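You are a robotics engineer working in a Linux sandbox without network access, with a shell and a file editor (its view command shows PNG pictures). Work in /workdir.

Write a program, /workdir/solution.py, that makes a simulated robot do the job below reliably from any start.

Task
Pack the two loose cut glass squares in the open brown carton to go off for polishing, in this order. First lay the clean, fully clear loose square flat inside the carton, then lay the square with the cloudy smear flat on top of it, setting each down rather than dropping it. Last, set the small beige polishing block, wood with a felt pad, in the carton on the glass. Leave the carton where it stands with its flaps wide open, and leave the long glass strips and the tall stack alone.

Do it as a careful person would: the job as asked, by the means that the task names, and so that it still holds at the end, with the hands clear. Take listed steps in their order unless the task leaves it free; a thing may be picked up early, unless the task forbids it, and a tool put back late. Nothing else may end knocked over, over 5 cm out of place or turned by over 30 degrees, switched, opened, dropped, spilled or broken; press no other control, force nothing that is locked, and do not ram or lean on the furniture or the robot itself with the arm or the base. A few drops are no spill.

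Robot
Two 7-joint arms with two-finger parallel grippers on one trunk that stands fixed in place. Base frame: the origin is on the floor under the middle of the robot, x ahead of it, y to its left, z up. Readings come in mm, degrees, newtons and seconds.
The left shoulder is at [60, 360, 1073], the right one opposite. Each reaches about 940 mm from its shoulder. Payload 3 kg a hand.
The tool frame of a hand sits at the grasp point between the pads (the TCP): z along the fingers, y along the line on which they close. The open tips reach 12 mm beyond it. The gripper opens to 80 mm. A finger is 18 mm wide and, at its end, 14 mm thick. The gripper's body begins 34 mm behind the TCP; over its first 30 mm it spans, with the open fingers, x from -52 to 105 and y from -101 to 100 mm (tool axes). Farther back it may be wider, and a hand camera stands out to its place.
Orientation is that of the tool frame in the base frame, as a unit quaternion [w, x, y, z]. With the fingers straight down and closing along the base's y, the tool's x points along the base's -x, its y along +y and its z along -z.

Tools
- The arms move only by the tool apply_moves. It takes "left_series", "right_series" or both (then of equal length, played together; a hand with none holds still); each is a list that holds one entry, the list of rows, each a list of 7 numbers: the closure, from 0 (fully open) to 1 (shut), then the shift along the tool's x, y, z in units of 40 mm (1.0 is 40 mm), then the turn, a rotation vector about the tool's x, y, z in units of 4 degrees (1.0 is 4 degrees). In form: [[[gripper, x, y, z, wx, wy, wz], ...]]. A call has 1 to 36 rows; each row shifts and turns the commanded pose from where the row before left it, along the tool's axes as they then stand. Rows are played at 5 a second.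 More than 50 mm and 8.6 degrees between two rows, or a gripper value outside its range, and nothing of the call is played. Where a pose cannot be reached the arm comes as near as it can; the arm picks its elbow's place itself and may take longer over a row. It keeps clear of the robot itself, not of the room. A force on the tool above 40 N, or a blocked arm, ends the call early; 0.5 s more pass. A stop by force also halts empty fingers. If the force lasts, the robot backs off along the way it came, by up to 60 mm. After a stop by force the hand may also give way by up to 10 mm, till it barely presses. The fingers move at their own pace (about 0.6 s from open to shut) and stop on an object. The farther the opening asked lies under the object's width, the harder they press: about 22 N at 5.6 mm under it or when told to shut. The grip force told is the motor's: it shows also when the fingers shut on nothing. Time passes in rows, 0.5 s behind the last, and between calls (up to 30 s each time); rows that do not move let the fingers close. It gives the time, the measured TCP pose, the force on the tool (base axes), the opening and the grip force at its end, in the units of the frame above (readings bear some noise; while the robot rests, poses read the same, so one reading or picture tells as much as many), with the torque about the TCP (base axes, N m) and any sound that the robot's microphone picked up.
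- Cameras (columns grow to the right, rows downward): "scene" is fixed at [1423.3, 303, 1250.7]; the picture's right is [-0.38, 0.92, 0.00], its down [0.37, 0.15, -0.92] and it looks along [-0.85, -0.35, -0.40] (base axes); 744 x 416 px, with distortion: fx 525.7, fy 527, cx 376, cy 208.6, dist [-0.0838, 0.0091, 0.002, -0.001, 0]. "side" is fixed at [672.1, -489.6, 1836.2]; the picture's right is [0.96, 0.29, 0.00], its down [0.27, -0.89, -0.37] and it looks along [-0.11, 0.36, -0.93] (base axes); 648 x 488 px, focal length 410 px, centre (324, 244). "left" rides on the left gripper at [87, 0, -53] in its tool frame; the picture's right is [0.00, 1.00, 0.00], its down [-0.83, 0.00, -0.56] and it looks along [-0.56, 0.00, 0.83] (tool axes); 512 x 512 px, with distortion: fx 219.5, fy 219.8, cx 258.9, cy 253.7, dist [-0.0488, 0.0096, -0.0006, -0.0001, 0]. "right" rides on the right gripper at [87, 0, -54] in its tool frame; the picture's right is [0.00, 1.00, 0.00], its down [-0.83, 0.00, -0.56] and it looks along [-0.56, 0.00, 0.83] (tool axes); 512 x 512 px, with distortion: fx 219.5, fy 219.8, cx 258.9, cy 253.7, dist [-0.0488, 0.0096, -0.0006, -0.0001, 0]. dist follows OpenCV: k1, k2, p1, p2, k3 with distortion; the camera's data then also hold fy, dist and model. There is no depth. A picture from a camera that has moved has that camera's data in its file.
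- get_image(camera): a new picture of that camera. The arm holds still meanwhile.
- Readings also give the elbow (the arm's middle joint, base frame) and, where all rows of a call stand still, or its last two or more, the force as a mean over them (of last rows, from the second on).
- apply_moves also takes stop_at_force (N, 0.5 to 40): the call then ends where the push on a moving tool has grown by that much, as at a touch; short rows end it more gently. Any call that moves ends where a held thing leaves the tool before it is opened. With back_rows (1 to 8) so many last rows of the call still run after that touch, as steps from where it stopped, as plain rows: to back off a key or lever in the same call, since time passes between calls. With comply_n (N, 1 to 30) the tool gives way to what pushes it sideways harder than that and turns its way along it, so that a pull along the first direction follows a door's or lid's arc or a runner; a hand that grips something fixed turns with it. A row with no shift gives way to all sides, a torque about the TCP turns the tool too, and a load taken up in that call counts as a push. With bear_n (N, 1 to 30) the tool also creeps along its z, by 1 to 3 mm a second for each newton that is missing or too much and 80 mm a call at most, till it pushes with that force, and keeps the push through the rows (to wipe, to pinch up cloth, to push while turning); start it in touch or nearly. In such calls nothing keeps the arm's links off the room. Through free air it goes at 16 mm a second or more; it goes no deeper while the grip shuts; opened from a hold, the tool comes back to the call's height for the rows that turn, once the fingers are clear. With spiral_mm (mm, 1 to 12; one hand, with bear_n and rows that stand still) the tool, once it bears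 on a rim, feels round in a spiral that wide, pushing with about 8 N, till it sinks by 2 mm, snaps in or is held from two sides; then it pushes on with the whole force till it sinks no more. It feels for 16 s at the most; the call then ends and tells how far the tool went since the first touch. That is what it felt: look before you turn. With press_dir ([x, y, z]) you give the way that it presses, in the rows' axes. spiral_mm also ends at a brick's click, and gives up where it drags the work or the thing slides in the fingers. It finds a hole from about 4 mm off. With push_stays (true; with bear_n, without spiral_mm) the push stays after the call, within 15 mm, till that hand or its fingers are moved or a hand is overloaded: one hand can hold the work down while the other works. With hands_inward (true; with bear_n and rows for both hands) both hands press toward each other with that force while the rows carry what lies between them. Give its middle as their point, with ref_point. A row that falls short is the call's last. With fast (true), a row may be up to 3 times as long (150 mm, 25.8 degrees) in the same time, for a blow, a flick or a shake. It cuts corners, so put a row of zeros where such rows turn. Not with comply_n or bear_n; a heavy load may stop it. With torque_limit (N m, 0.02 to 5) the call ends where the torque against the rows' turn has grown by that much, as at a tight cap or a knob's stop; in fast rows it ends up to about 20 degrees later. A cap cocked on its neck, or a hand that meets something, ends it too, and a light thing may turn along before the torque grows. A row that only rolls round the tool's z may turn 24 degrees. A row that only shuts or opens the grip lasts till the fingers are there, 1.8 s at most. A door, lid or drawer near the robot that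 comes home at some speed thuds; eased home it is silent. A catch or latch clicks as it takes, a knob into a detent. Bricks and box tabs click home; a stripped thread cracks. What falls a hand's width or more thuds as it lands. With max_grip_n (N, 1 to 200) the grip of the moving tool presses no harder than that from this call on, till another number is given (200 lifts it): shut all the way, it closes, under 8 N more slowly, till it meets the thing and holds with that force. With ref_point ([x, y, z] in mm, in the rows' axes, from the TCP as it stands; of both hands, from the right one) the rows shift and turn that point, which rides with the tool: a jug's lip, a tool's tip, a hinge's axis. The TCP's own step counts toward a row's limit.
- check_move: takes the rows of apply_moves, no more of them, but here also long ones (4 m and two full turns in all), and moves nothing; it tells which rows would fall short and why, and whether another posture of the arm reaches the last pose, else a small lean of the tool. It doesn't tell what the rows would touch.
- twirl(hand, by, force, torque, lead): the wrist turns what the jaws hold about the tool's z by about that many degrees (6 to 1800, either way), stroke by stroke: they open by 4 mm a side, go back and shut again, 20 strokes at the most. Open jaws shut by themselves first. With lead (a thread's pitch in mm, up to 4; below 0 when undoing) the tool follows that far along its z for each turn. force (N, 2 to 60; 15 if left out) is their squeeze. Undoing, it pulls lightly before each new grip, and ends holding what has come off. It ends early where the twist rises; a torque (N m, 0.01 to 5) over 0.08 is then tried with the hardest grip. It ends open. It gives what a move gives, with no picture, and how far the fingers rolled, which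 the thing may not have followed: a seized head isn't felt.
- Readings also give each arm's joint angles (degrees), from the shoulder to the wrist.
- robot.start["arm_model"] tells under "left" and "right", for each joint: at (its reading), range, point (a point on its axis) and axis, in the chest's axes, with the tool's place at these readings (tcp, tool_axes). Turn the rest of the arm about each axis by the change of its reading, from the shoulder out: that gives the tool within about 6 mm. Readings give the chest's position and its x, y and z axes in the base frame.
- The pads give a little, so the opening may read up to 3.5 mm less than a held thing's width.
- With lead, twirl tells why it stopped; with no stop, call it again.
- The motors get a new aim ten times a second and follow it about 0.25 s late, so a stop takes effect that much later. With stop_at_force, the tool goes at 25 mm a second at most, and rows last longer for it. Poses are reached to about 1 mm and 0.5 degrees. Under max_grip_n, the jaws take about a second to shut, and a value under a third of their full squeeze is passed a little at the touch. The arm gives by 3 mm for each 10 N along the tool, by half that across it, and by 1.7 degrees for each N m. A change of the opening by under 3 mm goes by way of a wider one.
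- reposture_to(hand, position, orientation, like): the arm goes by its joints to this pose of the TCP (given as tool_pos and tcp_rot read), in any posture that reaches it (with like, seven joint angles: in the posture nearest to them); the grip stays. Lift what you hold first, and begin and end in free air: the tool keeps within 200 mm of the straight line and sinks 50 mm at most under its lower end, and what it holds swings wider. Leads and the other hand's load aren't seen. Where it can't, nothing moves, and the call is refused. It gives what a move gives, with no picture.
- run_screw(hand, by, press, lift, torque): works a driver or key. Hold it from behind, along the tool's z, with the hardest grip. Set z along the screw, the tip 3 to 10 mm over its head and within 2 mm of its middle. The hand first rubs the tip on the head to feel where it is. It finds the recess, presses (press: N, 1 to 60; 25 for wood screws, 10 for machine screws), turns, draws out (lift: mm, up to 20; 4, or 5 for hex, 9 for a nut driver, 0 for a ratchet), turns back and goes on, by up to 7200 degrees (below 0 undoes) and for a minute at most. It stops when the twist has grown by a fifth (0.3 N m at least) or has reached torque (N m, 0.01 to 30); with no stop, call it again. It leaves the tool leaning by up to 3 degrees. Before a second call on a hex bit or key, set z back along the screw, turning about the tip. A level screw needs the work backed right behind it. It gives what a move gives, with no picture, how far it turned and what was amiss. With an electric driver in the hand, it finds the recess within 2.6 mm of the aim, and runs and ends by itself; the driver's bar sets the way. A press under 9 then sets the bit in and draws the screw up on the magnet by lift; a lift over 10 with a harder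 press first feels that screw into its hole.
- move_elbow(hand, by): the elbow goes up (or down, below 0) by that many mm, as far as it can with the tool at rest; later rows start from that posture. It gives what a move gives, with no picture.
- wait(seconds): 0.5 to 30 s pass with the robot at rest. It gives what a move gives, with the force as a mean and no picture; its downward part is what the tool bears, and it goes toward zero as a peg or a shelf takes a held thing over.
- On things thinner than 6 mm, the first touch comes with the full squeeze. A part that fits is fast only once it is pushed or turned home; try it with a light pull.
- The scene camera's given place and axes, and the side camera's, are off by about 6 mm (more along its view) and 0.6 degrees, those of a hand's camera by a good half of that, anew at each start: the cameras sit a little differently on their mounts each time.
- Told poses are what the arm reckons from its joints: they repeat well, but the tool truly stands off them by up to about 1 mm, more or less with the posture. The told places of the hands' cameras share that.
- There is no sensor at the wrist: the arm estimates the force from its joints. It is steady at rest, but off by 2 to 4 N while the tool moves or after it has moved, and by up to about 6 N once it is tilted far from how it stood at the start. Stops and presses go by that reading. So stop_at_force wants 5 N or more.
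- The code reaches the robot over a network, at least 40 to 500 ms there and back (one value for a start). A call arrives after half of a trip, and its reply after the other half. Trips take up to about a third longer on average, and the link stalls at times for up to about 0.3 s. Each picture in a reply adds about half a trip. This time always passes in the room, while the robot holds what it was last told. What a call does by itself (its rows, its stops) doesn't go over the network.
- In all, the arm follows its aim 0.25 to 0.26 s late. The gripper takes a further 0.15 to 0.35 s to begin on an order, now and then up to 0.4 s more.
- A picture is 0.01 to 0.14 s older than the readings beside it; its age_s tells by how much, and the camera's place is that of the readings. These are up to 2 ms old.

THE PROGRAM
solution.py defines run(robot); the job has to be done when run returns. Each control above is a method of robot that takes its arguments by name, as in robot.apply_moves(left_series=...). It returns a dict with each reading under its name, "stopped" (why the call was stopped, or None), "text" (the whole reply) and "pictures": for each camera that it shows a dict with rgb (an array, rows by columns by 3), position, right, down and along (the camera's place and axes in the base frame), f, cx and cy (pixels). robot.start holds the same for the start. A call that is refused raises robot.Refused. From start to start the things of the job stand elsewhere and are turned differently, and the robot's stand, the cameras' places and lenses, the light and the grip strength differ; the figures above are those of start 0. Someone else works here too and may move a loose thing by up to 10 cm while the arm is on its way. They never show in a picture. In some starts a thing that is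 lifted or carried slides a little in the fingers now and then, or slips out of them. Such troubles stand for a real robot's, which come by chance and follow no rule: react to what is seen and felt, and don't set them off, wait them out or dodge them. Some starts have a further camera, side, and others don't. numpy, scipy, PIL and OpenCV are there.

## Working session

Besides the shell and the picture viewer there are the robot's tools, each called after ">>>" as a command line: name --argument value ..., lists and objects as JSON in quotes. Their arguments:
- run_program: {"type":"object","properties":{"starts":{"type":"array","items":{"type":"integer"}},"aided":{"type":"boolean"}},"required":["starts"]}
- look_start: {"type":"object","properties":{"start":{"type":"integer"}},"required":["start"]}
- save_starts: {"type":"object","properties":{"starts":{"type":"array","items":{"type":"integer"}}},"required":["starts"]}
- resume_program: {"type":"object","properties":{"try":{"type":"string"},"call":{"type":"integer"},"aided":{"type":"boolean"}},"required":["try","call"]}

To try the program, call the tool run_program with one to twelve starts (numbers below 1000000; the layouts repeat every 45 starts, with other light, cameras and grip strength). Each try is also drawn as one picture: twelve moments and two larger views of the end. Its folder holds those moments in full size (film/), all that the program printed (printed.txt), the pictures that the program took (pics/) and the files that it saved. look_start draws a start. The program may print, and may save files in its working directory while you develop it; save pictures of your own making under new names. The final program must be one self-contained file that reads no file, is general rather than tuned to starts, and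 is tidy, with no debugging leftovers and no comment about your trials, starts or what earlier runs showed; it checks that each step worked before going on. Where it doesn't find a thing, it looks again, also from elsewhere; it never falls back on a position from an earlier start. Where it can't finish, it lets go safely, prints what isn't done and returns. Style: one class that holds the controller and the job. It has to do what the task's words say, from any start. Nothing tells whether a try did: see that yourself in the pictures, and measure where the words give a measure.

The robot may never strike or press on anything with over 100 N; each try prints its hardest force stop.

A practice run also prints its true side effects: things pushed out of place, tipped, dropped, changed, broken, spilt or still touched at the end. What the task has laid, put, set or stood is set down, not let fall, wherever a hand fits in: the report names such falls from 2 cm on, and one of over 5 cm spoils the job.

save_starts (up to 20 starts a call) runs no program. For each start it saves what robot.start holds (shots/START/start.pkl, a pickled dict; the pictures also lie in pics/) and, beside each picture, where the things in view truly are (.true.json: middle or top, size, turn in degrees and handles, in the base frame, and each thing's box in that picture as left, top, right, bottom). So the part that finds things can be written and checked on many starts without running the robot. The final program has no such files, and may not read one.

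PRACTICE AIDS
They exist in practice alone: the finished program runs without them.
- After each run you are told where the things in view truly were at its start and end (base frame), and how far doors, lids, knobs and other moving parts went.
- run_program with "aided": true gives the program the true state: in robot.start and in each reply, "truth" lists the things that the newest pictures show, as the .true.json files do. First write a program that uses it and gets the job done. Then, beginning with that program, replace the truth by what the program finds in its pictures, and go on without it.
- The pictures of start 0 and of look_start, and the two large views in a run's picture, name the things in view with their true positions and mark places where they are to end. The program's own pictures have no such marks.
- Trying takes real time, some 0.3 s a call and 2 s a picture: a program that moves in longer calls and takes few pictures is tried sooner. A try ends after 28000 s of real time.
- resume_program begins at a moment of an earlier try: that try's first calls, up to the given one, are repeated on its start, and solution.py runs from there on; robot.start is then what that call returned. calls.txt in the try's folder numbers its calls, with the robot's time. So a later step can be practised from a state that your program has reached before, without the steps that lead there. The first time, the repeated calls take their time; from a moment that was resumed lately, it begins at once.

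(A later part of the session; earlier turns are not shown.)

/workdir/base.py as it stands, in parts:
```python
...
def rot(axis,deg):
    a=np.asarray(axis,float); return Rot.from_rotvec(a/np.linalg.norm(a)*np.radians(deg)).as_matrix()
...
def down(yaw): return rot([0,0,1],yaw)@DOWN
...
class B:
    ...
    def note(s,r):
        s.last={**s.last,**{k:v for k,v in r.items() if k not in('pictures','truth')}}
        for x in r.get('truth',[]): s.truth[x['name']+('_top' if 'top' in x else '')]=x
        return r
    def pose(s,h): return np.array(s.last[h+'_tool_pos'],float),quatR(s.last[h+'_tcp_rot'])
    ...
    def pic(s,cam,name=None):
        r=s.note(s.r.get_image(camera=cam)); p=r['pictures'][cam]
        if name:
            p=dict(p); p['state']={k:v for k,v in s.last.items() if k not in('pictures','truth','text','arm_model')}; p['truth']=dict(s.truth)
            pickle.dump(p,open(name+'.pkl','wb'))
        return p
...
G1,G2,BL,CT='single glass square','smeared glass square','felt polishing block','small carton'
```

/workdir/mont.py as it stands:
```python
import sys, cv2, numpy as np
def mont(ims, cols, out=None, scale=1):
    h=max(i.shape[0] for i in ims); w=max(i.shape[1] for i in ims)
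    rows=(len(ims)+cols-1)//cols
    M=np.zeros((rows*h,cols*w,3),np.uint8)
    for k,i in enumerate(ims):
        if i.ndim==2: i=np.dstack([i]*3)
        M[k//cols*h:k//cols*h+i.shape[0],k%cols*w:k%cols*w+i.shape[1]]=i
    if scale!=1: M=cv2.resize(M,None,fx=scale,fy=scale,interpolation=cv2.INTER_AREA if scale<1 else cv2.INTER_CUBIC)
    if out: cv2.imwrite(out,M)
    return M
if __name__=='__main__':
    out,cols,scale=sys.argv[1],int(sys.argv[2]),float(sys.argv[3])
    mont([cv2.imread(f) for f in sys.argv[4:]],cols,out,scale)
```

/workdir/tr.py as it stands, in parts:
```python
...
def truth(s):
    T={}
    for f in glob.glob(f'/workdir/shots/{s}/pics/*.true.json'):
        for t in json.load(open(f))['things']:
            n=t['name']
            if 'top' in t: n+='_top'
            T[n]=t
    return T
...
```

>>> run_program --starts '[12]' --aided true

```text
start 12: the program ran to its end; ended at 157 s after 88 calls; force stops 3, the hardest at 42 N; side effects: none; picture: runs/008_start12/film.png
truly, at the start (base frame, mm): single glass square middle [635.0, -282.0, 802.0], turned 72.0 degrees; small carton top [857.0, 351.0, 804.0], turned 27.0 degrees; smeared glass square middle [677.0, -430.0, 802.0], turned 5.0 degrees; felt polishing block middle [677.0, 467.0, 815.0], turned 165.0 degrees; carton back flap middle [813.0, 436.0, 886.0], turned to 150.0 degrees (shut 0.0, open 150.0); small carton middle [857.0, 351.0, 835.0], turned 27.0 degrees; carton front flap middle [902.0, 265.0, 886.0], turned to 150.0 degrees (shut 0.0, open 150.0); first square of the single glass strip middle [602.0, 3.0, 802.0], turned -91.0 degrees; second square of the single glass strip middle [711.0, 1.0, 802.0], turned -91.0 degrees; third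 square of the single glass strip middle [820.0, -1.0, 802.0], turned -91.0 degrees
truly, at the end (base frame, mm): single glass square middle [635.0, -282.0, 802.0], turned 72.0 degrees; small carton top [857.0, 351.0, 804.0], turned 27.0 degrees; smeared glass square middle [677.0, -430.0, 802.0], turned 5.0 degrees; felt polishing block middle [677.0, 467.0, 815.0], turned 165.0 degrees; second square of the single glass strip middle [711.0, 1.0, 802.0], turned -91.0 degrees; first square of the single glass strip middle [602.0, 3.0, 802.0], turned -91.0 degrees; third square of the single glass strip middle [820.0, -1.0, 802.0], turned -91.0 degrees; first square of the left glass strip middle [856.0, -338.0, 802.0], turned -90.0 degrees; fourth square of the single glass strip middle [929.0, -2.0, 802.0], turned -91.0 degrees; first square of the middle glass strip middle [856.0, -448.0, 802.0], turned -90.0 degrees; second square of the left glass strip middle [965.0, -338.0, 802.0], turned -90.0 degrees; carton back flap middle [813.0, 436.0, 886.0], turned to 150.0 degrees (shut 0.0, open 150.0); fifth square of the single glass strip middle [1038.0, -4.0, 802.0], turned -91.0 degrees; second square of the middle glass strip middle [965.0, -447.0, 802.0], turned -90.0 degrees
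truly, parts that move: carton back flap turns from 0 (shut) to 150 (open) degrees: 150 at the start, 150 to 150 on the way, 150 at the end; carton front flap turns from 0 (shut) to 150 (open) degrees: 150 at the start, 150 to 150 on the way, 150 at the end
 in row 6 (right hand): the force on the tool changed by as much as was asked; the commanded pose now lies on the row's line, as far along as the tool got
inner z 8 [  0.44 -35.69   8.05] True
   STOP stopped in row 1 (right hand): the force on the tool passed its limit at 40 N (the readings are from after the stop); the commanded pose is now the measured one
   STOP stopped in row 4 (right hand): the force on the tool changed by as much as was asked; the commanded pose now lies on the row's line, as far along as the tool got
inner z 2 [ -0.16 -31.52   3.69] True
   STOP stopped in row 4 (right hand): the force on the tool changed by as much as was asked; the commanded pose now lies on the row's line, as far along as the tool got
inner z -4 [ -0.41 -28.23   0.01] True
   STOP stopped in row 5 (right hand): the force on the tool changed by as much as was asked; the commanded pose now lies on the row's line, as far along as the tool got
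inner z -8 [ -0.38 -25.28  -3.73] True
   STOP stopped in row 4 (right hand): the force on the tool changed by as much as was asked; the commanded pose now lies on the row's line, as far along as the tool got
inner z -12 [  0.15 -22.31  -6.9 ] True
   STOP stopped in row 4 (right hand): the force on the tool passed its limit at 42 N (the readings are from after the stop); the commanded pose is now the measured one
inner z -16 [  0.27 -20.42  -9.83] True
   STOP stopped in row 3 (right hand): the force on the tool passed its limit at 42 N (the readings are from after the stop); the commanded pose is now the measured one
   STOP stopped in row 4 (right hand): the force on the tool changed by as much as was asked; the commanded pose now lies on the row's line, as far along as the tool got
inner z -20 [ -0.77 -17.17 -14.11] True
palm end 60 75.19999999999993 [ 0.01 -0.82  0.58] False
   STOP stopped in row 29 (right hand): the force on the tool changed by as much as was asked; the commanded pose now lies on the row's line, as far along as the tool got
box 55 16.699999999999932 [-0.82  0.    0.58] True
   STOP stopped in row 18 (right hand): the force on the tool changed by as much as was asked; the commanded pose now lies on the row's line, as far along as the tool got
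cam 45 37.19999999999993 [0.7  0.01 0.71] True
   STOP stopped in row 11 (right hand): the force on the tool changed by as much as was asked; the commanded pose now lies on the row's line, as far along as the tool got
cam 55 54.09999999999991 [0.82 0.   0.58] True
```

```bash
cd /workdir; cat $(ls -d runs/* | tail -1)/printed.txt | grep -v STOP| cut -c1-200
```

```text
tip [ 599.9 -150.2  812.2] [ 0.  0. -1.]
outer depth 5 [ 537.  -150.   807.1] [-0.  0. -1.] True
outer depth 12 [ 537.  -149.7  800.4] [-0.  0. -1.] True
outer depth 17 [ 536.8 -150.1  795.2] [ 0.   -0.01 -1.  ] True
outer depth 22 [ 533.2 -149.8  790.1] [-0.  0. -1.] True
outer depth 27 [ 530.6 -149.9  785.7] [ 0.01  0.   -1.  ] True
outer depth 32 [ 527.1 -150.   780. ] [-0.  0. -1.] True
outer depth 37 [ 526.1 -150.2  775.1] [-0.  0. -1.] True
outer depth 42 [ 525.7 -150.1  770.1] [-0.  0. -1.] True
side depth 5 [ 541.1 -150.1  807.5] [ 0. -0. -1.] True
side depth 20 [ 540.9 -149.5  793.1] [ 0. -0. -1.] True
side depth 35 [ 539.7 -150.2  776.3] [ 0. -0. -1.] True
side depth 42 [ 539.2 -149.4  770.2] [-0.01  0.   -1.  ] True
inner z 8 [  0.44 -35.69   8.05] True
inner z 2 [ -0.16 -31.52   3.69] True
inner z -4 [ -0.41 -28.23   0.01] True
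inner z -8 [ -0.38 -25.28  -3.73] True
inner z -12 [  0.15 -22.31  -6.9 ] True
inner z -16 [  0.27 -20.42  -9.83] True
inner z -20 [ -0.77 -17.17 -14.11] True
palm end 60 75.19999999999993 [ 0.01 -0.82  0.58] False
box 55 16.699999999999932 [-0.82  0.    0.58] True
cam 45 37.19999999999993 [0.7  0.01 0.71] True
cam 55 54.09999999999991 [0.82 0.   0.58] True
```

```bash
cd /workdir; cat > e5.py <<'E'
CAM=np.array([87,0,-53.])
def both(b,goals):
    rows={}
    n=max(len(b.rows(h,[(p,R,0)])[0]) for h,(p,R) in goals.items())
    for h,(p,R) in goals.items():
        r,e=b.rows(h,[(p,R,0)]); rows[h+'_series']=[r+[[0,0,0,0,0,0,0]]*(n+1-len(r))]; b.cmd[h]=e
    r=b.note(b.r.apply_moves(**rows))
    for h,(p,R) in goals.items():
        if np.linalg.norm(b.pose(h)[0]-p)>4: print('short',h,p,b.pose(h)[0]); b.cmd[h]=b.pose(h)
def view(c,yaw,pitch=0):
    R=down(yaw)@rot([0,1,0],pitch); return np.array(c,float)-R@CAM,R
def aim(t,dist,yaw,pitch=0):
    R=down(yaw)@rot([0,1,0],pitch); d=R@[-np.sin(np.radians(17)),0,np.cos(np.radians(17))]
    return np.array(t,float)-d*dist-R@CAM,R
def run(robot):
    b=B(robot)
    for k,(l,r) in enumerate([(([680,130,1200],50),([560,-520,1130],50)),(([560,330,1200],0),([470,-300,1130],0)),(([680,530,1200],-50),([560,-130,1130],-50))]):
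        both(b,{'left':view(*l),'right':view(*r)}); b.pic('left',f'L{k}'); b.pic('right',f'R{k}')
    c=np.array(b.truth[CT+'_top']['top']); k=np.array(b.truth[BL]['centre'])
    az=lambda p:np.degrees(np.arctan2(p[1]-360,p[0]-60))
    far=lambda p:np.hypot(p[1]-360,p[0]-60)
    pit=lambda p:-np.clip((far(p)-760)/7,0,25)
    both(b,{'left':aim(c+[0,0,40],270,az(c)-25,pit(c)),'right':aim(b.truth[G1]['centre'],190,0,8)}); b.pic('left','C0'); b.pic('right','G0')
    both(b,{'left':aim(c+[0,0,40],270,az(c)+25,pit(c)),'right':aim(b.truth[G2]['centre'],190,0,8)}); b.pic('left','C1'); b.pic('right','G1')
    both(b,{'left':aim(k,290,az(k),pit(k))}); b.pic('left','B0')
E
cat base.py e5.py > solution.py; python3 -c "
from base import *
print(down(0)@rot([0,1,0],10))"
```

```text
[[-0.98  0.   -0.17]
 [ 0.    1.    0.  ]
 [ 0.17  0.   -0.98]]
```

>>> run_program --starts '[0,30]' --aided true

```text
start 0: the program ran to its end; ended at 18 s after 17 calls; force stops 0; side effects: none; picture: runs/009_start0/film.png
truly, at the start (base frame, mm): single glass square middle [614.0, -262.0, 802.0], turned -36.0 degrees; small carton top [863.0, 113.0, 804.0], turned 36.0 degrees; smeared glass square middle [564.0, -499.0, 802.0], turned -70.0 degrees; felt polishing block middle [734.0, 287.0, 815.0], turned 80.0 degrees; carton back flap middle [806.0, 191.0, 886.0], turned to 150.0 degrees (shut 0.0, open 150.0); first square of the single glass strip middle [552.0, -47.0, 802.0], turned -91.0 degrees; second square of the single glass strip middle [661.0, -49.0, 802.0], turned -91.0 degrees; small carton middle [863.0, 113.0, 835.0], turned 36.0 degrees; carton front flap middle [920.0, 35.0, 886.0], turned to 150.0 degrees (shut 0.0, open 150.0); third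 square of the single glass strip middle [770.0, -51.0, 802.0], turned -91.0 degrees
truly, at the end (base frame, mm): single glass square middle [614.0, -262.0, 802.0], turned -36.0 degrees; small carton top [863.0, 113.0, 804.0], turned 36.0 degrees; smeared glass square middle [564.0, -499.0, 802.0], turned -70.0 degrees; felt polishing block middle [734.0, 287.0, 815.0], turned 80.0 degrees; carton back flap middle [806.0, 191.0, 886.0], turned to 150.0 degrees (shut 0.0, open 150.0); first square of the middle glass strip middle [806.0, -498.0, 802.0], turned -90.0 degrees; first square of the right glass strip middle [807.0, -608.0, 802.0], turned -90.0 degrees; first square of the left glass strip middle [806.0, -388.0, 802.0], turned -90.0 degrees; small carton middle [863.0, 113.0, 835.0], turned 36.0 degrees; second square of the middle glass strip middle [915.0, -497.0, 802.0], turned -90.0 degrees; second square of the right glass strip middle [916.0, -607.0, 802.0], turned -90.0 degrees; second square of the left glass strip middle [915.0, -388.0, 802.0], turned -90.0 degrees; carton front flap middle [920.0, 35.0, 886.0], turned to 150.0 degrees (shut 0.0, open 150.0); first square of the short glass strip middle [824.0, -751.0, 802.0], turned -91.0 degrees; top square of the stack middle [925.0, 616.0, 973.0], turned -89.0 degrees; stacked glass square middle [927.0, 615.0, 968.0], turned -90.0 degrees
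truly, parts that move: carton back flap turns from 0 (shut) to 150 (open) degrees: 150 at the start, 150 to 150 on the way, 150 at the end; carton front flap turns from 0 (shut) to 150 (open) degrees: 150 at the start, 150 to 150 on the way, 150 at the end

start 30: the program ran to its end; ended at 15 s after 17 calls; force stops 0; side effects: none; picture: runs/009_start30/film.png
truly, at the start (base frame, mm): single glass square middle [625.0, -215.0, 802.0], turned 132.0 degrees; small carton top [949.0, 108.0, 804.0], turned 32.0 degrees; smeared glass square middle [610.0, -465.0, 802.0], turned 62.0 degrees; felt polishing block middle [865.0, 409.0, 815.0], turned -40.0 degrees; first square of the single glass strip middle [552.0, -47.0, 802.0], turned -91.0 degrees; carton back flap middle [898.0, 189.0, 886.0], turned to 150.0 degrees (shut 0.0, open 150.0); second square of the single glass strip middle [661.0, -49.0, 802.0], turned -91.0 degrees; first square of the left glass strip middle [806.0, -388.0, 802.0], turned -90.0 degrees; third square of the single glass strip middle [770.0, -51.0, 802.0], turned -91.0 degrees; first square of the middle glass strip middle [806.0, -498.0, 802.0], turned -90.0 degrees; small carton middle [949.0, 108.0, 835.0], turned 32.0 degrees; fourth square of the single glass strip middle [879.0, -52.0, 802.0], turned -91.0 degrees; second square of the left glass strip middle [915.0, -388.0, 802.0], turned -90.0 degrees
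truly, at the end (base frame, mm): single glass square middle [625.0, -215.0, 802.0], turned 132.0 degrees; small carton top [949.0, 108.0, 804.0], turned 32.0 degrees; smeared glass square middle [610.0, -465.0, 802.0], turned 62.0 degrees; felt polishing block middle [865.0, 409.0, 815.0], turned -40.0 degrees; first square of the middle glass strip middle [806.0, -498.0, 802.0], turned -90.0 degrees; first square of the left glass strip middle [806.0, -388.0, 802.0], turned -90.0 degrees; top square of the stack middle [925.0, 615.0, 973.0], turned -89.0 degrees; stacked glass square middle [927.0, 615.0, 968.0], turned -90.0 degrees; stacked glass square middle [924.0, 617.0, 963.0], turned -90.0 degrees; stacked glass square middle [924.0, 614.0, 953.0], turned -89.0 degrees; stacked glass square middle [924.0, 616.0, 958.0], turned -90.0 degrees; stacked glass square middle [924.0, 615.0, 948.0], turned -89.0 degrees; first square of the right glass strip middle [807.0, -608.0, 802.0], turned -90.0 degrees; stacked glass square middle [924.0, 615.0, 943.0], turned -89.0 degrees; stacked glass square middle [922.0, 615.0, 938.0], turned -89.0 degrees; stacked glass square middle [923.0, 615.0, 933.0], turned -89.0 degrees
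truly, parts that move: carton back flap turns from 0 (shut) to 150 (open) degrees: 150 at the start, 150 to 150 on the way, 150 at the end; carton front flap turns from 0 (shut) to 150 (open) degrees: 150 at the start, 150 to 150 on the way, 150 at the end
```

```bash
cd /workdir; d=$(ls -d runs/* | tail -1); cat $d/printed.txt; python3 mont.py v/a.png 4 0.9 $(ls $d/pics/*_left.png $d/pics/*_right.png | grep -v /000_)
```

```text
(no output)
```

View /workdir/v/a.png

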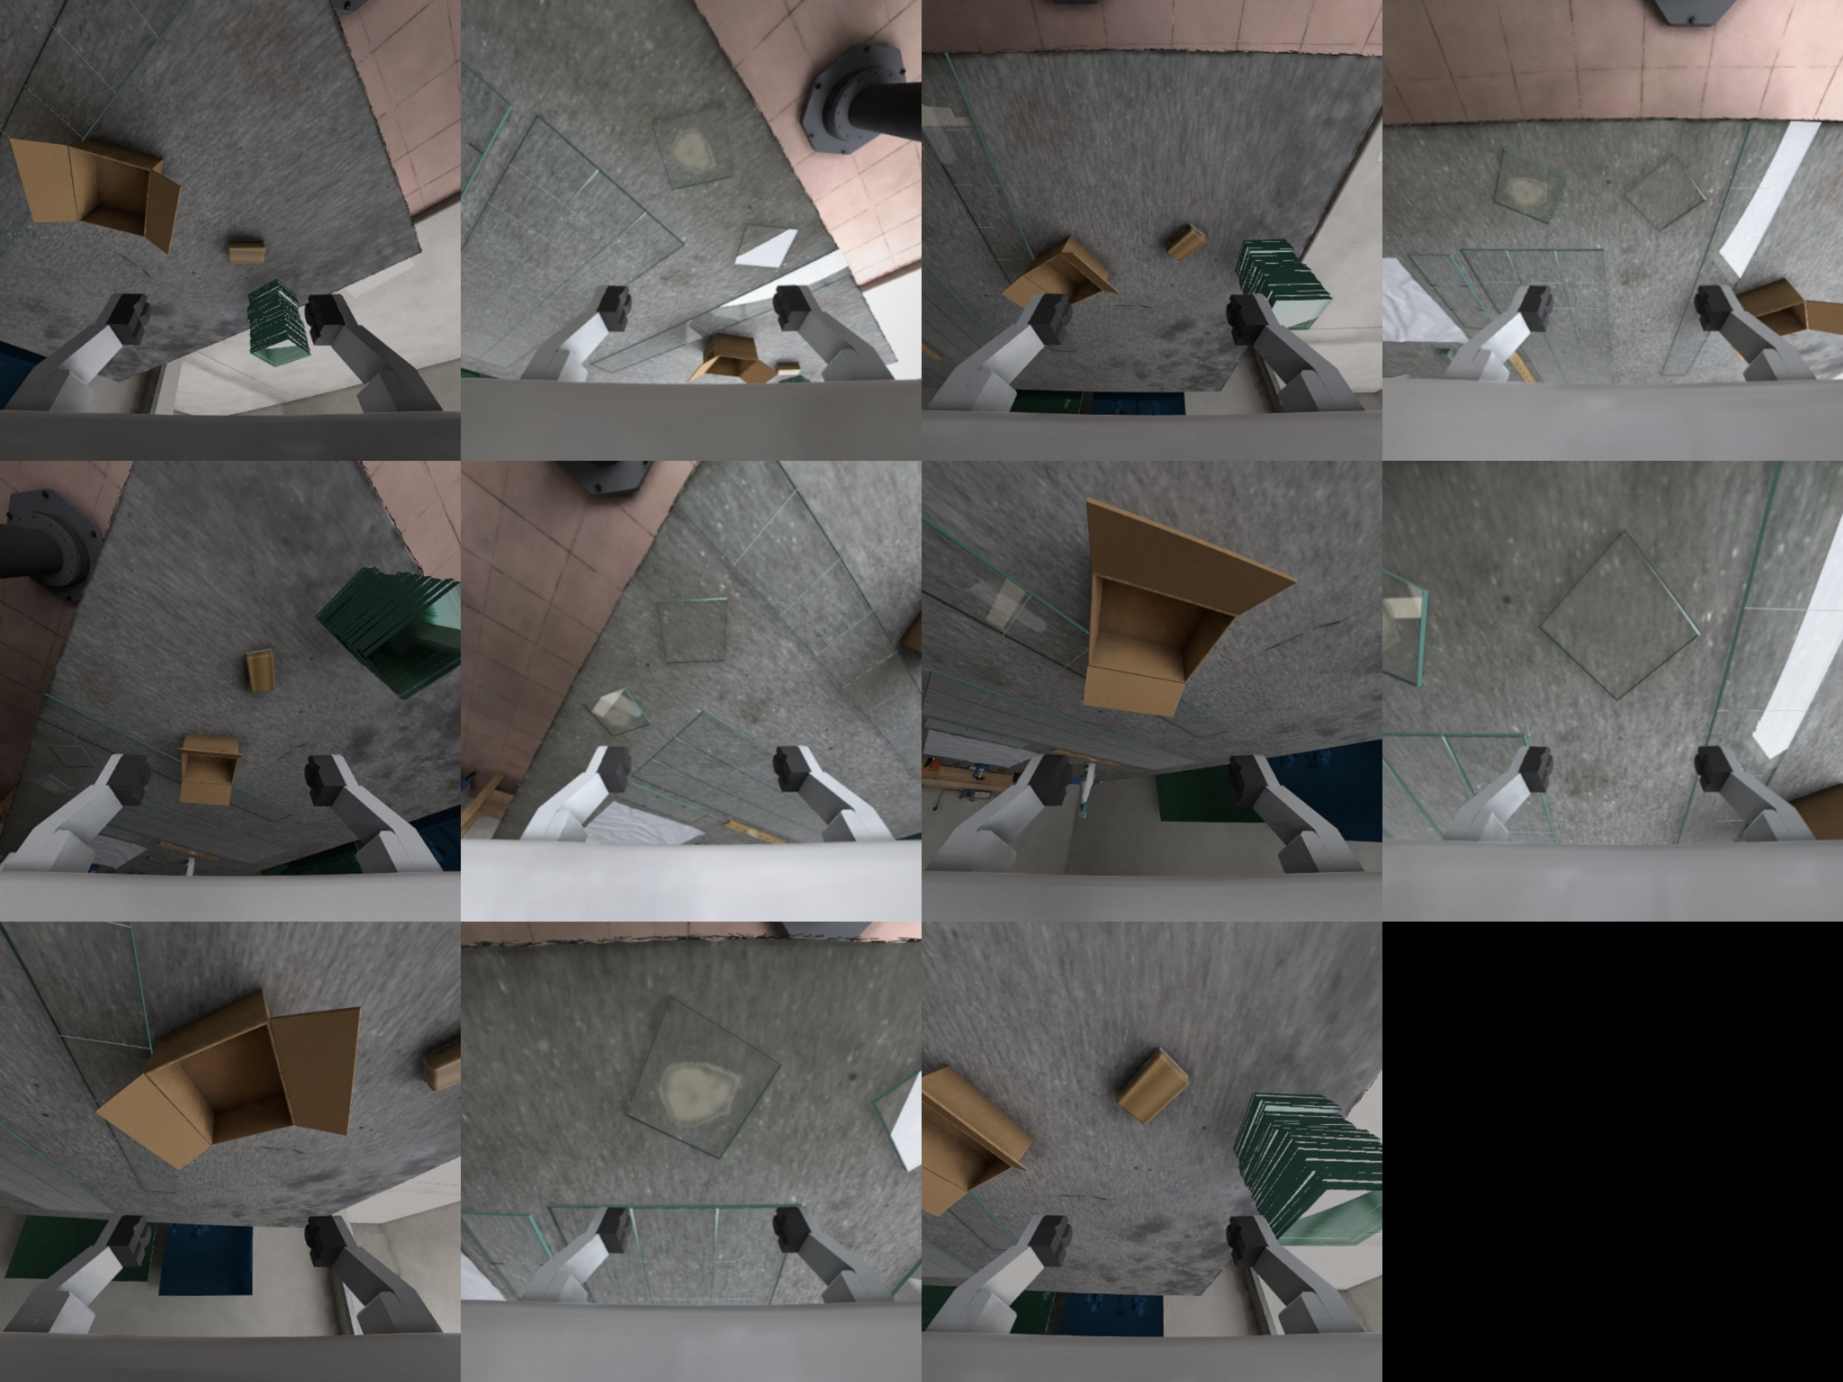

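>>> run_program --starts '[3,5,6,9,14,18,20,26,28,33]' --aided true

```text
start 3: the program ran to its end; ended at 19 s after 17 calls; force stops 0; side effects: none; picture: runs/010_start3/film.png
truly, at the start (base frame, mm): single glass square middle [730.0, -243.0, 802.0], turned -58.0 degrees; small carton top [889.0, 190.0, 804.0], turned -10.0 degrees; smeared glass square middle [600.0, -407.0, 802.0], turned -168.0 degrees; felt polishing block middle [859.0, 336.0, 815.0], turned -44.0 degrees; first square of the single glass strip middle [552.0, -47.0, 802.0], turned -91.0 degrees; first square of the left glass strip middle [806.0, -388.0, 802.0], turned -90.0 degrees; second square of the single glass strip middle [661.0, -49.0, 802.0], turned -91.0 degrees; first square of the middle glass strip middle [806.0, -498.0, 802.0], turned -90.0 degrees; carton front flap middle [873.0, 95.0, 886.0], turned to 150.0 degrees (shut 0.0, open 150.0)
truly, at the end (base frame, mm): single glass square middle [730.0, -243.0, 802.0], turned -58.0 degrees; small carton top [889.0, 190.0, 804.0], turned -10.0 degrees; smeared glass square middle [600.0, -407.0, 802.0], turned -168.0 degrees; felt polishing block middle [859.0, 336.0, 815.0], turned -44.0 degrees; carton back flap middle [905.0, 285.0, 886.0], turned to 150.0 degrees (shut 0.0, open 150.0); first square of the left glass strip middle [806.0, -388.0, 802.0], turned -90.0 degrees; first square of the middle glass strip middle [806.0, -498.0, 802.0], turned -90.0 degrees; small carton middle [889.0, 190.0, 835.0], turned -10.0 degrees; first square of the right glass strip middle [807.0, -608.0, 802.0], turned -90.0 degrees; carton front flap middle [873.0, 95.0, 886.0], turned to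 150.0 degrees (shut 0.0, open 150.0); second square of the left glass strip middle [915.0, -388.0, 802.0], turned -90.0 degrees; top square of the stack middle [925.0, 616.0, 973.0], turned -89.0 degrees; stacked glass square middle [927.0, 615.0, 968.0], turned -90.0 degrees; stacked glass square middle [924.0, 617.0, 963.0], turned -90.0 degrees; stacked glass square middle [924.0, 614.0, 953.0], turned -89.0 degrees; stacked glass square middle [924.0, 616.0, 958.0], turned -90.0 degrees
truly, parts that move: carton front flap turns from 0 (shut) to 150 (open) degrees: 150 at the start, 150 to 150 on the way, 150 at the end; carton back flap turns from 0 (shut) to 150 (open) degrees: 150 at the start, 150 to 150 on the way, 150 at the end

start 5: the program ran to its end; ended at 19 s after 17 calls; force stops 0; side effects: none; picture: runs/010_start5/film.png
truly, at the start (base frame, mm): single glass square middle [687.0, -226.0, 802.0], turned 111.0 degrees; small carton top [571.0, 246.0, 804.0], turned 52.0 degrees; smeared glass square middle [549.0, -465.0, 802.0], turned -85.0 degrees; felt polishing block middle [768.0, 417.0, 815.0], turned 28.0 degrees; carton back flap middle [495.0, 305.0, 886.0], turned to 150.0 degrees (shut 0.0, open 150.0); carton front flap middle [647.0, 187.0, 886.0], turned to 150.0 degrees (shut 0.0, open 150.0); small carton middle [571.0, 246.0, 835.0], turned 52.0 degrees; first square of the left glass strip middle [756.0, -388.0, 802.0], turned -90.0 degrees; first square of the middle glass strip middle [756.0, -498.0, 802.0], turned -90.0 degrees; second square of the single glass strip middle [611.0, -49.0, 802.0], turned -91.0 degrees; first square of the single glass strip middle [502.0, -47.0, 802.0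], turned -91.0 degrees; third square of the single glass strip middle [720.0, -51.0, 802.0], turned -91.0 degrees; second square of the left glass strip middle [865.0, -388.0, 802.0], turned -90.0 degrees; second square of the middle glass strip middle [865.0, -497.0, 802.0], turned -90.0 degrees; fourth square of the single glass strip middle [829.0, -52.0, 802.0], turned -91.0 degrees; first square of the right glass strip middle [757.0, -608.0, 802.0], turned -90.0 degrees
truly, at the end (base frame, mm): single glass square middle [687.0, -226.0, 802.0], turned 111.0 degrees; small carton top [571.0, 246.0, 804.0], turned 52.0 degrees; smeared glass square middle [549.0, -465.0, 802.0], turned -85.0 degrees; felt polishing block middle [768.0, 417.0, 815.0], turned 28.0 degrees; first square of the middle glass strip middle [756.0, -498.0, 802.0], turned -90.0 degrees; first square of the left glass strip middle [756.0, -388.0, 802.0], turned -90.0 degrees; top square of the stack middle [875.0, 615.0, 973.0], turned -89.0 degrees; stacked glass square middle [877.0, 615.0, 968.0], turned -90.0 degrees; stacked glass square middle [874.0, 617.0, 963.0], turned -90.0 degrees; stacked glass square middle [874.0, 614.0, 953.0], turned -89.0 degrees; stacked glass square middle [874.0, 616.0, 958.0], turned -90.0 degrees; stacked glass square middle [874.0, 615.0, 948.0], turned -89.0 degrees; stacked glass square middle [874.0, 615.0, 943.0], turned -89.0 degrees; stacked glass square middle [872.0, 615.0, 938.0], turned -89.0 degrees; first square of the right glass strip middle [757.0, -608.0, 802.0], turned -90.0 degrees; stacked glass square middle [873.0, 615.0, 933.0], turned -89.0 degrees
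truly, parts that move: carton back flap turns from 0 (shut) to 150 (open) degrees: 150 at the start, 150 to 150 on the way, 150 at the end; carton front flap turns from 0 (shut) to 150 (open) degrees: 150 at the start, 150 to 150 on the way, 150 at the end

start 6: the program ran to its end; ended at 17 s after 17 calls; force stops 0; side effects: none; picture: runs/010_start6/film.png
truly, at the start (base frame, mm): single glass square middle [541.0, -138.0, 802.0], turned 137.0 degrees; small carton top [668.0, 164.0, 804.0], turned -26.0 degrees; smeared glass square middle [555.0, -359.0, 802.0], turned 0.0 degrees; felt polishing block middle [628.0, 379.0, 815.0], turned 35.0 degrees; carton front flap middle [625.0, 77.0, 886.0], turned to 150.0 degrees (shut 0.0, open 150.0); carton back flap middle [711.0, 250.0, 886.0], turned to 150.0 degrees (shut 0.0, open 150.0); small carton middle [668.0, 164.0, 835.0], turned -26.0 degrees; second square of the single glass strip middle [611.0, 1.0, 802.0], turned -91.0 degrees; first square of the single glass strip middle [502.0, 3.0, 802.0], turned -91.0 degrees; first square of the left glass strip middle [756.0, -338.0, 802.0], turned -90.0 degrees; third square of the single glass strip middle [720.0, -1.0, 802.0], turned -91.0 degrees; first square of the middle glass strip middle [756.0, -448.0, 802.0], turned -90.0 degrees; second square of the left glass strip middle [865.0, -338.0, 802.0], turned -90.0 degrees; fourth square of the single glass strip middle [829.0, -2.0, 802.0], turned -91.0 degrees; first square of the right glass strip middle [757.0, -558.0, 802.0], turned -90.0 degrees; second square of the middle glass strip middle [865.0, -447.0, 802.0], turned -90.0 degrees
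truly, at the end (base frame, mm): single glass square middle [541.0, -138.0, 802.0], turned 137.0 degrees; small carton top [668.0, 164.0, 804.0], turned -26.0 degrees; smeared glass square middle [555.0, -359.0, 802.0], turned 0.0 degrees; felt polishing block middle [628.0, 379.0, 815.0], turned 35.0 degrees; first square of the left glass strip middle [756.0, -338.0, 802.0], turned -90.0 degrees; first square of the middle glass strip middle [756.0, -448.0, 802.0], turned -90.0 degrees; carton back flap middle [711.0, 250.0, 886.0], turned to 150.0 degrees (shut 0.0, open 150.0); first square of the right glass strip middle [757.0, -558.0, 802.0], turned -90.0 degrees; second square of the left glass strip middle [865.0, -338.0, 802.0], turned -90.0 degrees; second square of the middle glass strip middle [865.0, -447.0, 802.0], turned -90.0 degrees; small carton middle [668.0, 164.0, 835.0], turned -26.0 degrees; carton front flap middle [625.0, 77.0, 886.0], turned to 150.0 degrees (shut 0.0, open 150.0); second square of the right glass strip middle [866.0, -557.0, 802.0], turned -90.0 degrees; second square of the single glass strip middle [611.0, 1.0, 802.0], turned -91.0 degrees; top square of the stack middle [875.0, 665.0, 973.0], turned -89.0 degrees; stacked glass square middle [877.0, 665.0, 968.0], turned -90.0 degrees
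truly, parts that move: carton front flap turns from 0 (shut) to 150 (open) degrees: 150 at the start, 150 to 150 on the way, 150 at the end; carton back flap turns from 0 (shut) to 150 (open) degrees: 150 at the start, 150 to 150 on the way, 150 at the end

start 9: the program ran to its end; ended at 15 s after 17 calls; force stops 0; side effects: none; picture: runs/010_start9/film.png
truly, at the start (base frame, mm): single glass square middle [508.0, -266.0, 802.0], turned 114.0 degrees; small carton top [886.0, 199.0, 804.0], turned 9.0 degrees; smeared glass square middle [578.0, -450.0, 802.0], turned -177.0 degrees; felt polishing block middle [743.0, 502.0, 815.0], turned -95.0 degrees; first square of the single glass strip middle [502.0, 3.0, 802.0], turned -91.0 degrees; second square of the single glass strip middle [611.0, 1.0, 802.0], turned -91.0 degrees; third square of the single glass strip middle [720.0, -1.0, 802.0], turned -91.0 degrees; carton back flap middle [870.0, 294.0, 886.0], turned to 150.0 degrees (shut 0.0, open 150.0); carton front flap middle [902.0, 104.0, 886.0], turned to 150.0 degrees (shut 0.0, open 150.0); small carton middle [886.0, 199.0, 835.0], turned 9.0 degrees; fourth square of the single glass strip middle [829.0, -2.0, 802.0], turned -91.0 degrees; first square of the left glass strip middle [756.0, -338.0, 802.0], turned -90.0 degrees
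truly, at the end (base frame, mm): single glass square middle [508.0, -266.0, 802.0], turned 114.0 degrees; small carton top [886.0, 199.0, 804.0], turned 9.0 degrees; smeared glass square middle [578.0, -450.0, 802.0], turned -177.0 degrees; felt polishing block middle [743.0, 502.0, 815.0], turned -95.0 degrees; first square of the middle glass strip middle [756.0, -448.0, 802.0], turned -90.0 degrees; first square of the right glass strip middle [757.0, -558.0, 802.0], turned -90.0 degrees; first square of the left glass strip middle [756.0, -338.0, 802.0], turned -90.0 degrees; top square of the stack middle [875.0, 665.0, 973.0], turned -89.0 degrees; stacked glass square middle [877.0, 665.0, 968.0], turned -90.0 degrees; stacked glass square middle [874.0, 667.0, 963.0], turned -90.0 degrees; stacked glass square middle [874.0, 666.0, 958.0], turned -90.0 degrees; stacked glass square middle [874.0, 664.0, 953.0], turned -89.0 degrees; stacked glass square middle [874.0, 665.0, 948.0], turned -89.0 degrees; stacked glass square middle [874.0, 665.0, 943.0], turned -89.0 degrees; stacked glass square middle [872.0, 665.0, 938.0], turned -89.0 degrees; stacked glass square middle [873.0, 665.0, 933.0], turned -89.0 degrees
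truly, parts that move: carton back flap turns from 0 (shut) to 150 (open) degrees: 150 at the start, 150 to 150 on the way, 150 at the end; carton front flap turns from 0 (shut) to 150 (open) degrees: 150 at the start, 150 to 150 on the way, 150 at the end

start 14: the program ran to its end; ended at 17 s after 17 calls; force stops 0; side effects: none; picture: runs/010_start14/film.png
truly, at the start (base frame, mm): single glass square middle [730.0, -138.0, 802.0], turned -86.0 degrees; small carton top [966.0, 296.0, 804.0], turned -18.0 degrees; smeared glass square middle [675.0, -409.0, 802.0], turned -149.0 degrees; felt polishing block middle [885.0, 452.0, 815.0], turned 59.0 degrees; first square of the single glass strip middle [553.0, 53.0, 802.0], turned -91.0 degrees; second square of the single glass strip middle [661.0, 51.0, 802.0], turned -91.0 degrees; first square of the left glass strip middle [806.0, -288.0, 802.0], turned -90.0 degrees
truly, at the end (base frame, mm): single glass square middle [730.0, -138.0, 802.0], turned -86.0 degrees; small carton top [966.0, 296.0, 804.0], turned -18.0 degrees; smeared glass square middle [675.0, -409.0, 802.0], turned -149.0 degrees; felt polishing block middle [885.0, 452.0, 815.0], turned 59.0 degrees; first square of the middle glass strip middle [806.0, -398.0, 802.0], turned -90.0 degrees; first square of the right glass strip middle [807.0, -508.0, 802.0], turned -90.0 degrees; first square of the left glass strip middle [806.0, -288.0, 802.0], turned -90.0 degrees; carton back flap middle [995.0, 388.0, 886.0], turned to 150.0 degrees (shut 0.0, open 150.0); second square of the middle glass strip middle [915.0, -397.0, 802.0], turned -90.0 degrees; second square of the right glass strip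 middle [916.0, -507.0, 802.0], turned -90.0 degrees; second square of the left glass strip middle [915.0, -288.0, 802.0], turned -90.0 degrees; top square of the stack middle [925.0, 715.0, 973.0], turned -89.0 degrees; stacked glass square middle [927.0, 715.0, 968.0], turned -90.0 degrees; small carton middle [966.0, 296.0, 835.0], turned -18.0 degrees; stacked glass square middle [924.0, 717.0, 963.0], turned -90.0 degrees; stacked glass square middle [924.0, 714.0, 953.0], turned -89.0 degrees
truly, parts that move: carton front flap turns from 0 (shut) to 150 (open) degrees: 150 at the start, 150 to 150 on the way, 150 at the end; carton back flap turns from 0 (shut) to 150 (open) degrees: 150 at the start, 150 to 150 on the way, 150 at the end

start 18: the program ran to its end; ended at 21 s after 17 calls; force stops 0; side effects: none; picture: runs/010_start18/film.png
truly, at the start (base frame, mm): single glass square middle [669.0, -101.0, 802.0], turned 73.0 degrees; small carton top [717.0, 269.0, 804.0], turned -98.0 degrees; smeared glass square middle [638.0, -283.0, 802.0], turned 136.0 degrees; felt polishing block middle [775.0, 504.0, 815.0], turned -76.0 degrees; carton front flap middle [622.0, 282.0, 886.0], turned to 150.0 degrees (shut 0.0, open 150.0); small carton middle [717.0, 269.0, 835.0], turned -98.0 degrees; carton back flap middle [812.0, 256.0, 886.0], turned to 150.0 degrees (shut 0.0, open 150.0); second square of the single glass strip middle [661.0, 51.0, 802.0], turned -91.0 degrees; first square of the single glass strip middle [553.0, 53.0, 802.0], turned -91.0 degrees; third square of the single glass strip middle [770.0, 49.0, 802.0], turned -91.0 degrees; first square of the left glass strip middle [806.0, -288.0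, 802.0], turned -90.0 degrees; fourth square of the single glass strip middle [879.0, 48.0, 802.0], turned -91.0 degrees; first square of the middle glass strip middle [806.0, -398.0, 802.0], turned -90.0 degrees; second square of the left glass strip middle [915.0, -288.0, 802.0], turned -90.0 degrees
truly, at the end (base frame, mm): single glass square middle [669.0, -101.0, 802.0], turned 73.0 degrees; small carton top [717.0, 269.0, 804.0], turned -98.0 degrees; smeared glass square middle [638.0, -283.0, 802.0], turned 136.0 degrees; felt polishing block middle [775.0, 504.0, 815.0], turned -76.0 degrees; first square of the left glass strip middle [806.0, -288.0, 802.0], turned -90.0 degrees; first square of the middle glass strip middle [806.0, -398.0, 802.0], turned -90.0 degrees; second square of the left glass strip middle [915.0, -288.0, 802.0], turned -90.0 degrees; top square of the stack middle [925.0, 715.0, 973.0], turned -89.0 degrees; stacked glass square middle [927.0, 715.0, 968.0], turned -90.0 degrees; stacked glass square middle [924.0, 717.0, 963.0], turned -90.0 degrees; stacked glass square middle [924.0, 714.0, 953.0], turned -89.0 degrees; stacked glass square middle [924.0, 716.0, 958.0], turned -90.0 degrees; stacked glass square middle [924.0, 715.0, 948.0], turned -89.0 degrees; stacked glass square middle [924.0, 715.0, 943.0], turned -89.0 degrees; stacked glass square middle [922.0, 715.0, 938.0], turned -89.0 degrees; stacked glass square middle [923.0, 715.0, 933.0], turned -89.0 degrees
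truly, parts that move: carton front flap turns from 0 (shut) to 150 (open) degrees: 150 at the start, 150 to 150 on the way, 150 at the end; carton back flap turns from 0 (shut) to 150 (open) degrees: 150 at the start, 150 to 150 on the way, 150 at the end

start 20: the program ran to its end; ended at 15 s after 17 calls; force stops 0; side effects: none; picture: runs/010_start20/film.png
truly, at the start (base frame, mm): single glass square middle [687.0, -214.0, 802.0], turned 151.0 degrees; small carton top [897.0, 243.0, 804.0], turned -141.0 degrees; smeared glass square middle [735.0, -477.0, 802.0], turned 85.0 degrees; felt polishing block middle [964.0, 420.0, 815.0], turned -17.0 degrees; first square of the single glass strip middle [602.0, 3.0, 802.0], turned -91.0 degrees; carton front flap middle [836.0, 317.0, 886.0], turned to 150.0 degrees (shut 0.0, open 150.0); second square of the single glass strip middle [711.0, 1.0, 802.0], turned -91.0 degrees
truly, at the end (base frame, mm): single glass square middle [687.0, -214.0, 802.0], turned 151.0 degrees; small carton top [897.0, 243.0, 804.0], turned -141.0 degrees; smeared glass square middle [735.0, -477.0, 802.0], turned 85.0 degrees; felt polishing block middle [964.0, 420.0, 815.0], turned -17.0 degrees; first square of the middle glass strip middle [856.0, -448.0, 802.0], turned -90.0 degrees; first square of the right glass strip middle [857.0, -558.0, 802.0], turned -90.0 degrees; carton front flap middle [836.0, 317.0, 886.0], turned to 150.0 degrees (shut 0.0, open 150.0); first square of the left glass strip middle [856.0, -338.0, 802.0], turned -90.0 degrees; second square of the middle glass strip middle [965.0, -447.0, 802.0], turned -90.0 degrees; second square of the right glass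 strip middle [966.0, -557.0, 802.0], turned -90.0 degrees; second square of the left glass strip middle [965.0, -338.0, 802.0], turned -90.0 degrees; small carton middle [897.0, 243.0, 835.0], turned -141.0 degrees; top square of the stack middle [975.0, 665.0, 973.0], turned -89.0 degrees; stacked glass square middle [977.0, 665.0, 968.0], turned -90.0 degrees; first square of the short glass strip middle [874.0, -701.0, 802.0], turned -91.0 degrees; stacked glass square middle [974.0, 667.0, 963.0], turned -90.0 degrees
truly, parts that move: carton front flap turns from 0 (shut) to 150 (open) degrees: 150 at the start, 150 to 150 on the way, 150 at the end; carton back flap turns from 0 (shut) to 150 (open) degrees: 150 at the start, 150 to 150 on the way, 150 at the end

start 26: the program ran to its end; ended at 20 s after 17 calls; force stops 0; side effects: none; picture: runs/010_start26/film.png
truly, at the start (base frame, mm): single glass square middle [787.0, -167.0, 802.0], turned 117.0 degrees; small carton top [946.0, 251.0, 804.0], turned -109.0 degrees; smeared glass square middle [587.0, -360.0, 802.0], turned 92.0 degrees; felt polishing block middle [788.0, 291.0, 815.0], turned 128.0 degrees; first square of the single glass strip middle [552.0, 3.0, 802.0], turned -91.0 degrees; carton front flap middle [855.0, 283.0, 886.0], turned to 150.0 degrees (shut 0.0, open 150.0); second square of the single glass strip middle [661.0, 1.0, 802.0], turned -91.0 degrees; first square of the left glass strip middle [806.0, -338.0, 802.0], turned -90.0 degrees
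truly, at the end (base frame, mm): single glass square middle [787.0, -167.0, 802.0], turned 117.0 degrees; small carton top [946.0, 251.0, 804.0], turned -109.0 degrees; smeared glass square middle [587.0, -360.0, 802.0], turned 92.0 degrees; felt polishing block middle [788.0, 291.0, 815.0], turned 128.0 degrees; carton front flap middle [855.0, 283.0, 886.0], turned to 150.0 degrees (shut 0.0, open 150.0); first square of the left glass strip middle [806.0, -338.0, 802.0], turned -90.0 degrees; first square of the middle glass strip middle [806.0, -448.0, 802.0], turned -90.0 degrees; small carton middle [946.0, 251.0, 835.0], turned -109.0 degrees; first square of the right glass strip middle [807.0, -558.0, 802.0], turned -90.0 degrees; carton back flap middle [1037.0, 219.0, 886.0], turned to 150.0 degrees (shut 0.0, open 150.0); second square of the left glass strip middle [915.0, -338.0, 802.0], turned -90.0 degrees; second square of the middle glass strip middle [915.0, -447.0, 802.0], turned -90.0 degrees; second square of the right glass strip middle [916.0, -557.0, 802.0], turned -90.0 degrees; third square of the single glass strip middle [770.0, -1.0, 802.0], turned -91.0 degrees; second square of the single glass strip middle [661.0, 1.0, 802.0], turned -91.0 degrees; fourth square of the single glass strip middle [879.0, -2.0, 802.0], turned -91.0 degrees
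truly, parts that move: carton front flap turns from 0 (shut) to 150 (open) degrees: 150 at the start, 150 to 150 on the way, 150 at the end; carton back flap turns from 0 (shut) to 150 (open) degrees: 150 at the start, 150 to 150 on the way, 150 at the end
short right [ 836.05 -167.    925.07] [ 812.5 -169.8  939.9]

start 28: the program ran to its end; ended at 22 s after 17 calls; force stops 0; side effects: none; picture: runs/010_start28/film.png
truly, at the start (base frame, mm): single glass square middle [574.0, -168.0, 802.0], turned -143.0 degrees; small carton top [884.0, 208.0, 804.0], turned -51.0 degrees; smeared glass square middle [665.0, -370.0, 802.0], turned 23.0 degrees; felt polishing block middle [827.0, 604.0, 815.0], turned -9.0 degrees; first square of the single glass strip middle [553.0, 53.0, 802.0], turned -91.0 degrees; first square of the left glass strip middle [806.0, -288.0, 802.0], turned -90.0 degrees; first square of the middle glass strip middle [806.0, -398.0, 802.0], turned -90.0 degrees; second square of the single glass strip middle [661.0, 51.0, 802.0], turned -91.0 degrees; carton front flap middle [809.0, 147.0, 886.0], turned to 150.0 degrees (shut 0.0, open 150.0)
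truly, at the end (base frame, mm): single glass square middle [574.0, -168.0, 802.0], turned -143.0 degrees; small carton top [884.0, 208.0, 804.0], turned -51.0 degrees; smeared glass square middle [665.0, -370.0, 802.0], turned 23.0 degrees; felt polishing block middle [827.0, 604.0, 815.0], turned -9.0 degrees; first square of the middle glass strip middle [806.0, -398.0, 802.0], turned -90.0 degrees; first square of the left glass strip middle [806.0, -288.0, 802.0], turned -90.0 degrees; top square of the stack middle [925.0, 715.0, 973.0], turned -89.0 degrees; stacked glass square middle [927.0, 715.0, 968.0], turned -90.0 degrees; stacked glass square middle [924.0, 717.0, 963.0], turned -90.0 degrees; stacked glass square middle [924.0, 716.0, 958.0], turned -90.0 degrees; stacked glass square middle [924.0, 714.0, 953.0], turned -89.0 degrees; stacked glass square middle [924.0, 715.0, 948.0], turned -89.0 degrees; stacked glass square middle [924.0, 715.0, 943.0], turned -89.0 degrees; stacked glass square middle [922.0, 715.0, 938.0], turned -89.0 degrees; stacked glass square middle [923.0, 715.0, 933.0], turned -89.0 degrees; tenth square from the top of the stack middle [924.0, 715.0, 928.0], turned -89.0 degrees
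truly, parts that move: carton front flap turns from 0 (shut) to 150 (open) degrees: 150 at the start, 150 to 150 on the way, 150 at the end; carton back flap turns from 0 (shut) to 150 (open) degrees: 150 at the start, 150 to 150 on the way, 150 at the end

start 33: the program ran to its end; ended at 17 s after 17 calls; force stops 0; side effects: none; picture: runs/010_start33/film.png
truly, at the start (base frame, mm): single glass square middle [754.0, -185.0, 802.0], turned 122.0 degrees; small carton top [944.0, 169.0, 804.0], turned -80.0 degrees; smeared glass square middle [595.0, -409.0, 802.0], turned -116.0 degrees; felt polishing block middle [763.0, 182.0, 815.0], turned -78.0 degrees; first square of the left glass strip middle [806.0, -388.0, 802.0], turned -90.0 degrees; second square of the single glass strip middle [661.0, -49.0, 802.0], turned -91.0 degrees; first square of the single glass strip middle [552.0, -47.0, 802.0], turned -91.0 degrees; third square of the single glass strip middle [770.0, -51.0, 802.0], turned -91.0 degrees; carton front flap middle [849.0, 152.0, 886.0], turned to 150.0 degrees (shut 0.0, open 150.0); first square of the middle glass strip middle [806.0, -498.0, 802.0], turned -90.0 degrees; second square of the left glass strip middle [915.0, -388.0, 802.0], turned -90.0 degrees; fourth square of the single glass strip middle [879.0, -52.0, 802.0], turned -91.0 degrees; second square of the middle glass strip middle [915.0, -497.0, 802.0], turned -90.0 degrees
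truly, at the end (base frame, mm): single glass square middle [754.0, -185.0, 802.0], turned 122.0 degrees; small carton top [944.0, 169.0, 804.0], turned -80.0 degrees; smeared glass square middle [595.0, -409.0, 802.0], turned -116.0 degrees; felt polishing block middle [763.0, 182.0, 815.0], turned -78.0 degrees; carton front flap middle [849.0, 152.0, 886.0], turned to 150.0 degrees (shut 0.0, open 150.0); first square of the left glass strip middle [806.0, -388.0, 802.0], turned -90.0 degrees; first square of the middle glass strip middle [806.0, -498.0, 802.0], turned -90.0 degrees; small carton middle [944.0, 169.0, 835.0], turned -80.0 degrees; first square of the right glass strip middle [807.0, -608.0, 802.0], turned -90.0 degrees; second square of the left glass strip middle [915.0, -388.0, 802.0], turned -90.0 degrees; second square of the middle glass strip middle [915.0, -497.0, 802.0], turned -90.0 degrees; carton back flap middle [1039.0, 186.0, 886.0], turned to 150.0 degrees (shut 0.0, open 150.0); third square of the single glass strip middle [770.0, -51.0, 802.0], turned -91.0 degrees; second square of the single glass strip middle [661.0, -49.0, 802.0], turned -91.0 degrees; fourth square of the single glass strip middle [879.0, -52.0, 802.0], turned -91.0 degrees; second square of the right glass strip middle [916.0, -607.0, 802.0], turned -90.0 degrees
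truly, parts that move: carton front flap turns from 0 (shut) to 150 (open) degrees: 150 at the start, 150 to 150 on the way, 150 at the end; carton back flap turns from 0 (shut) to 150 (open) degrees: 150 at the start, 150 to 150 on the way, 150 at the end
```

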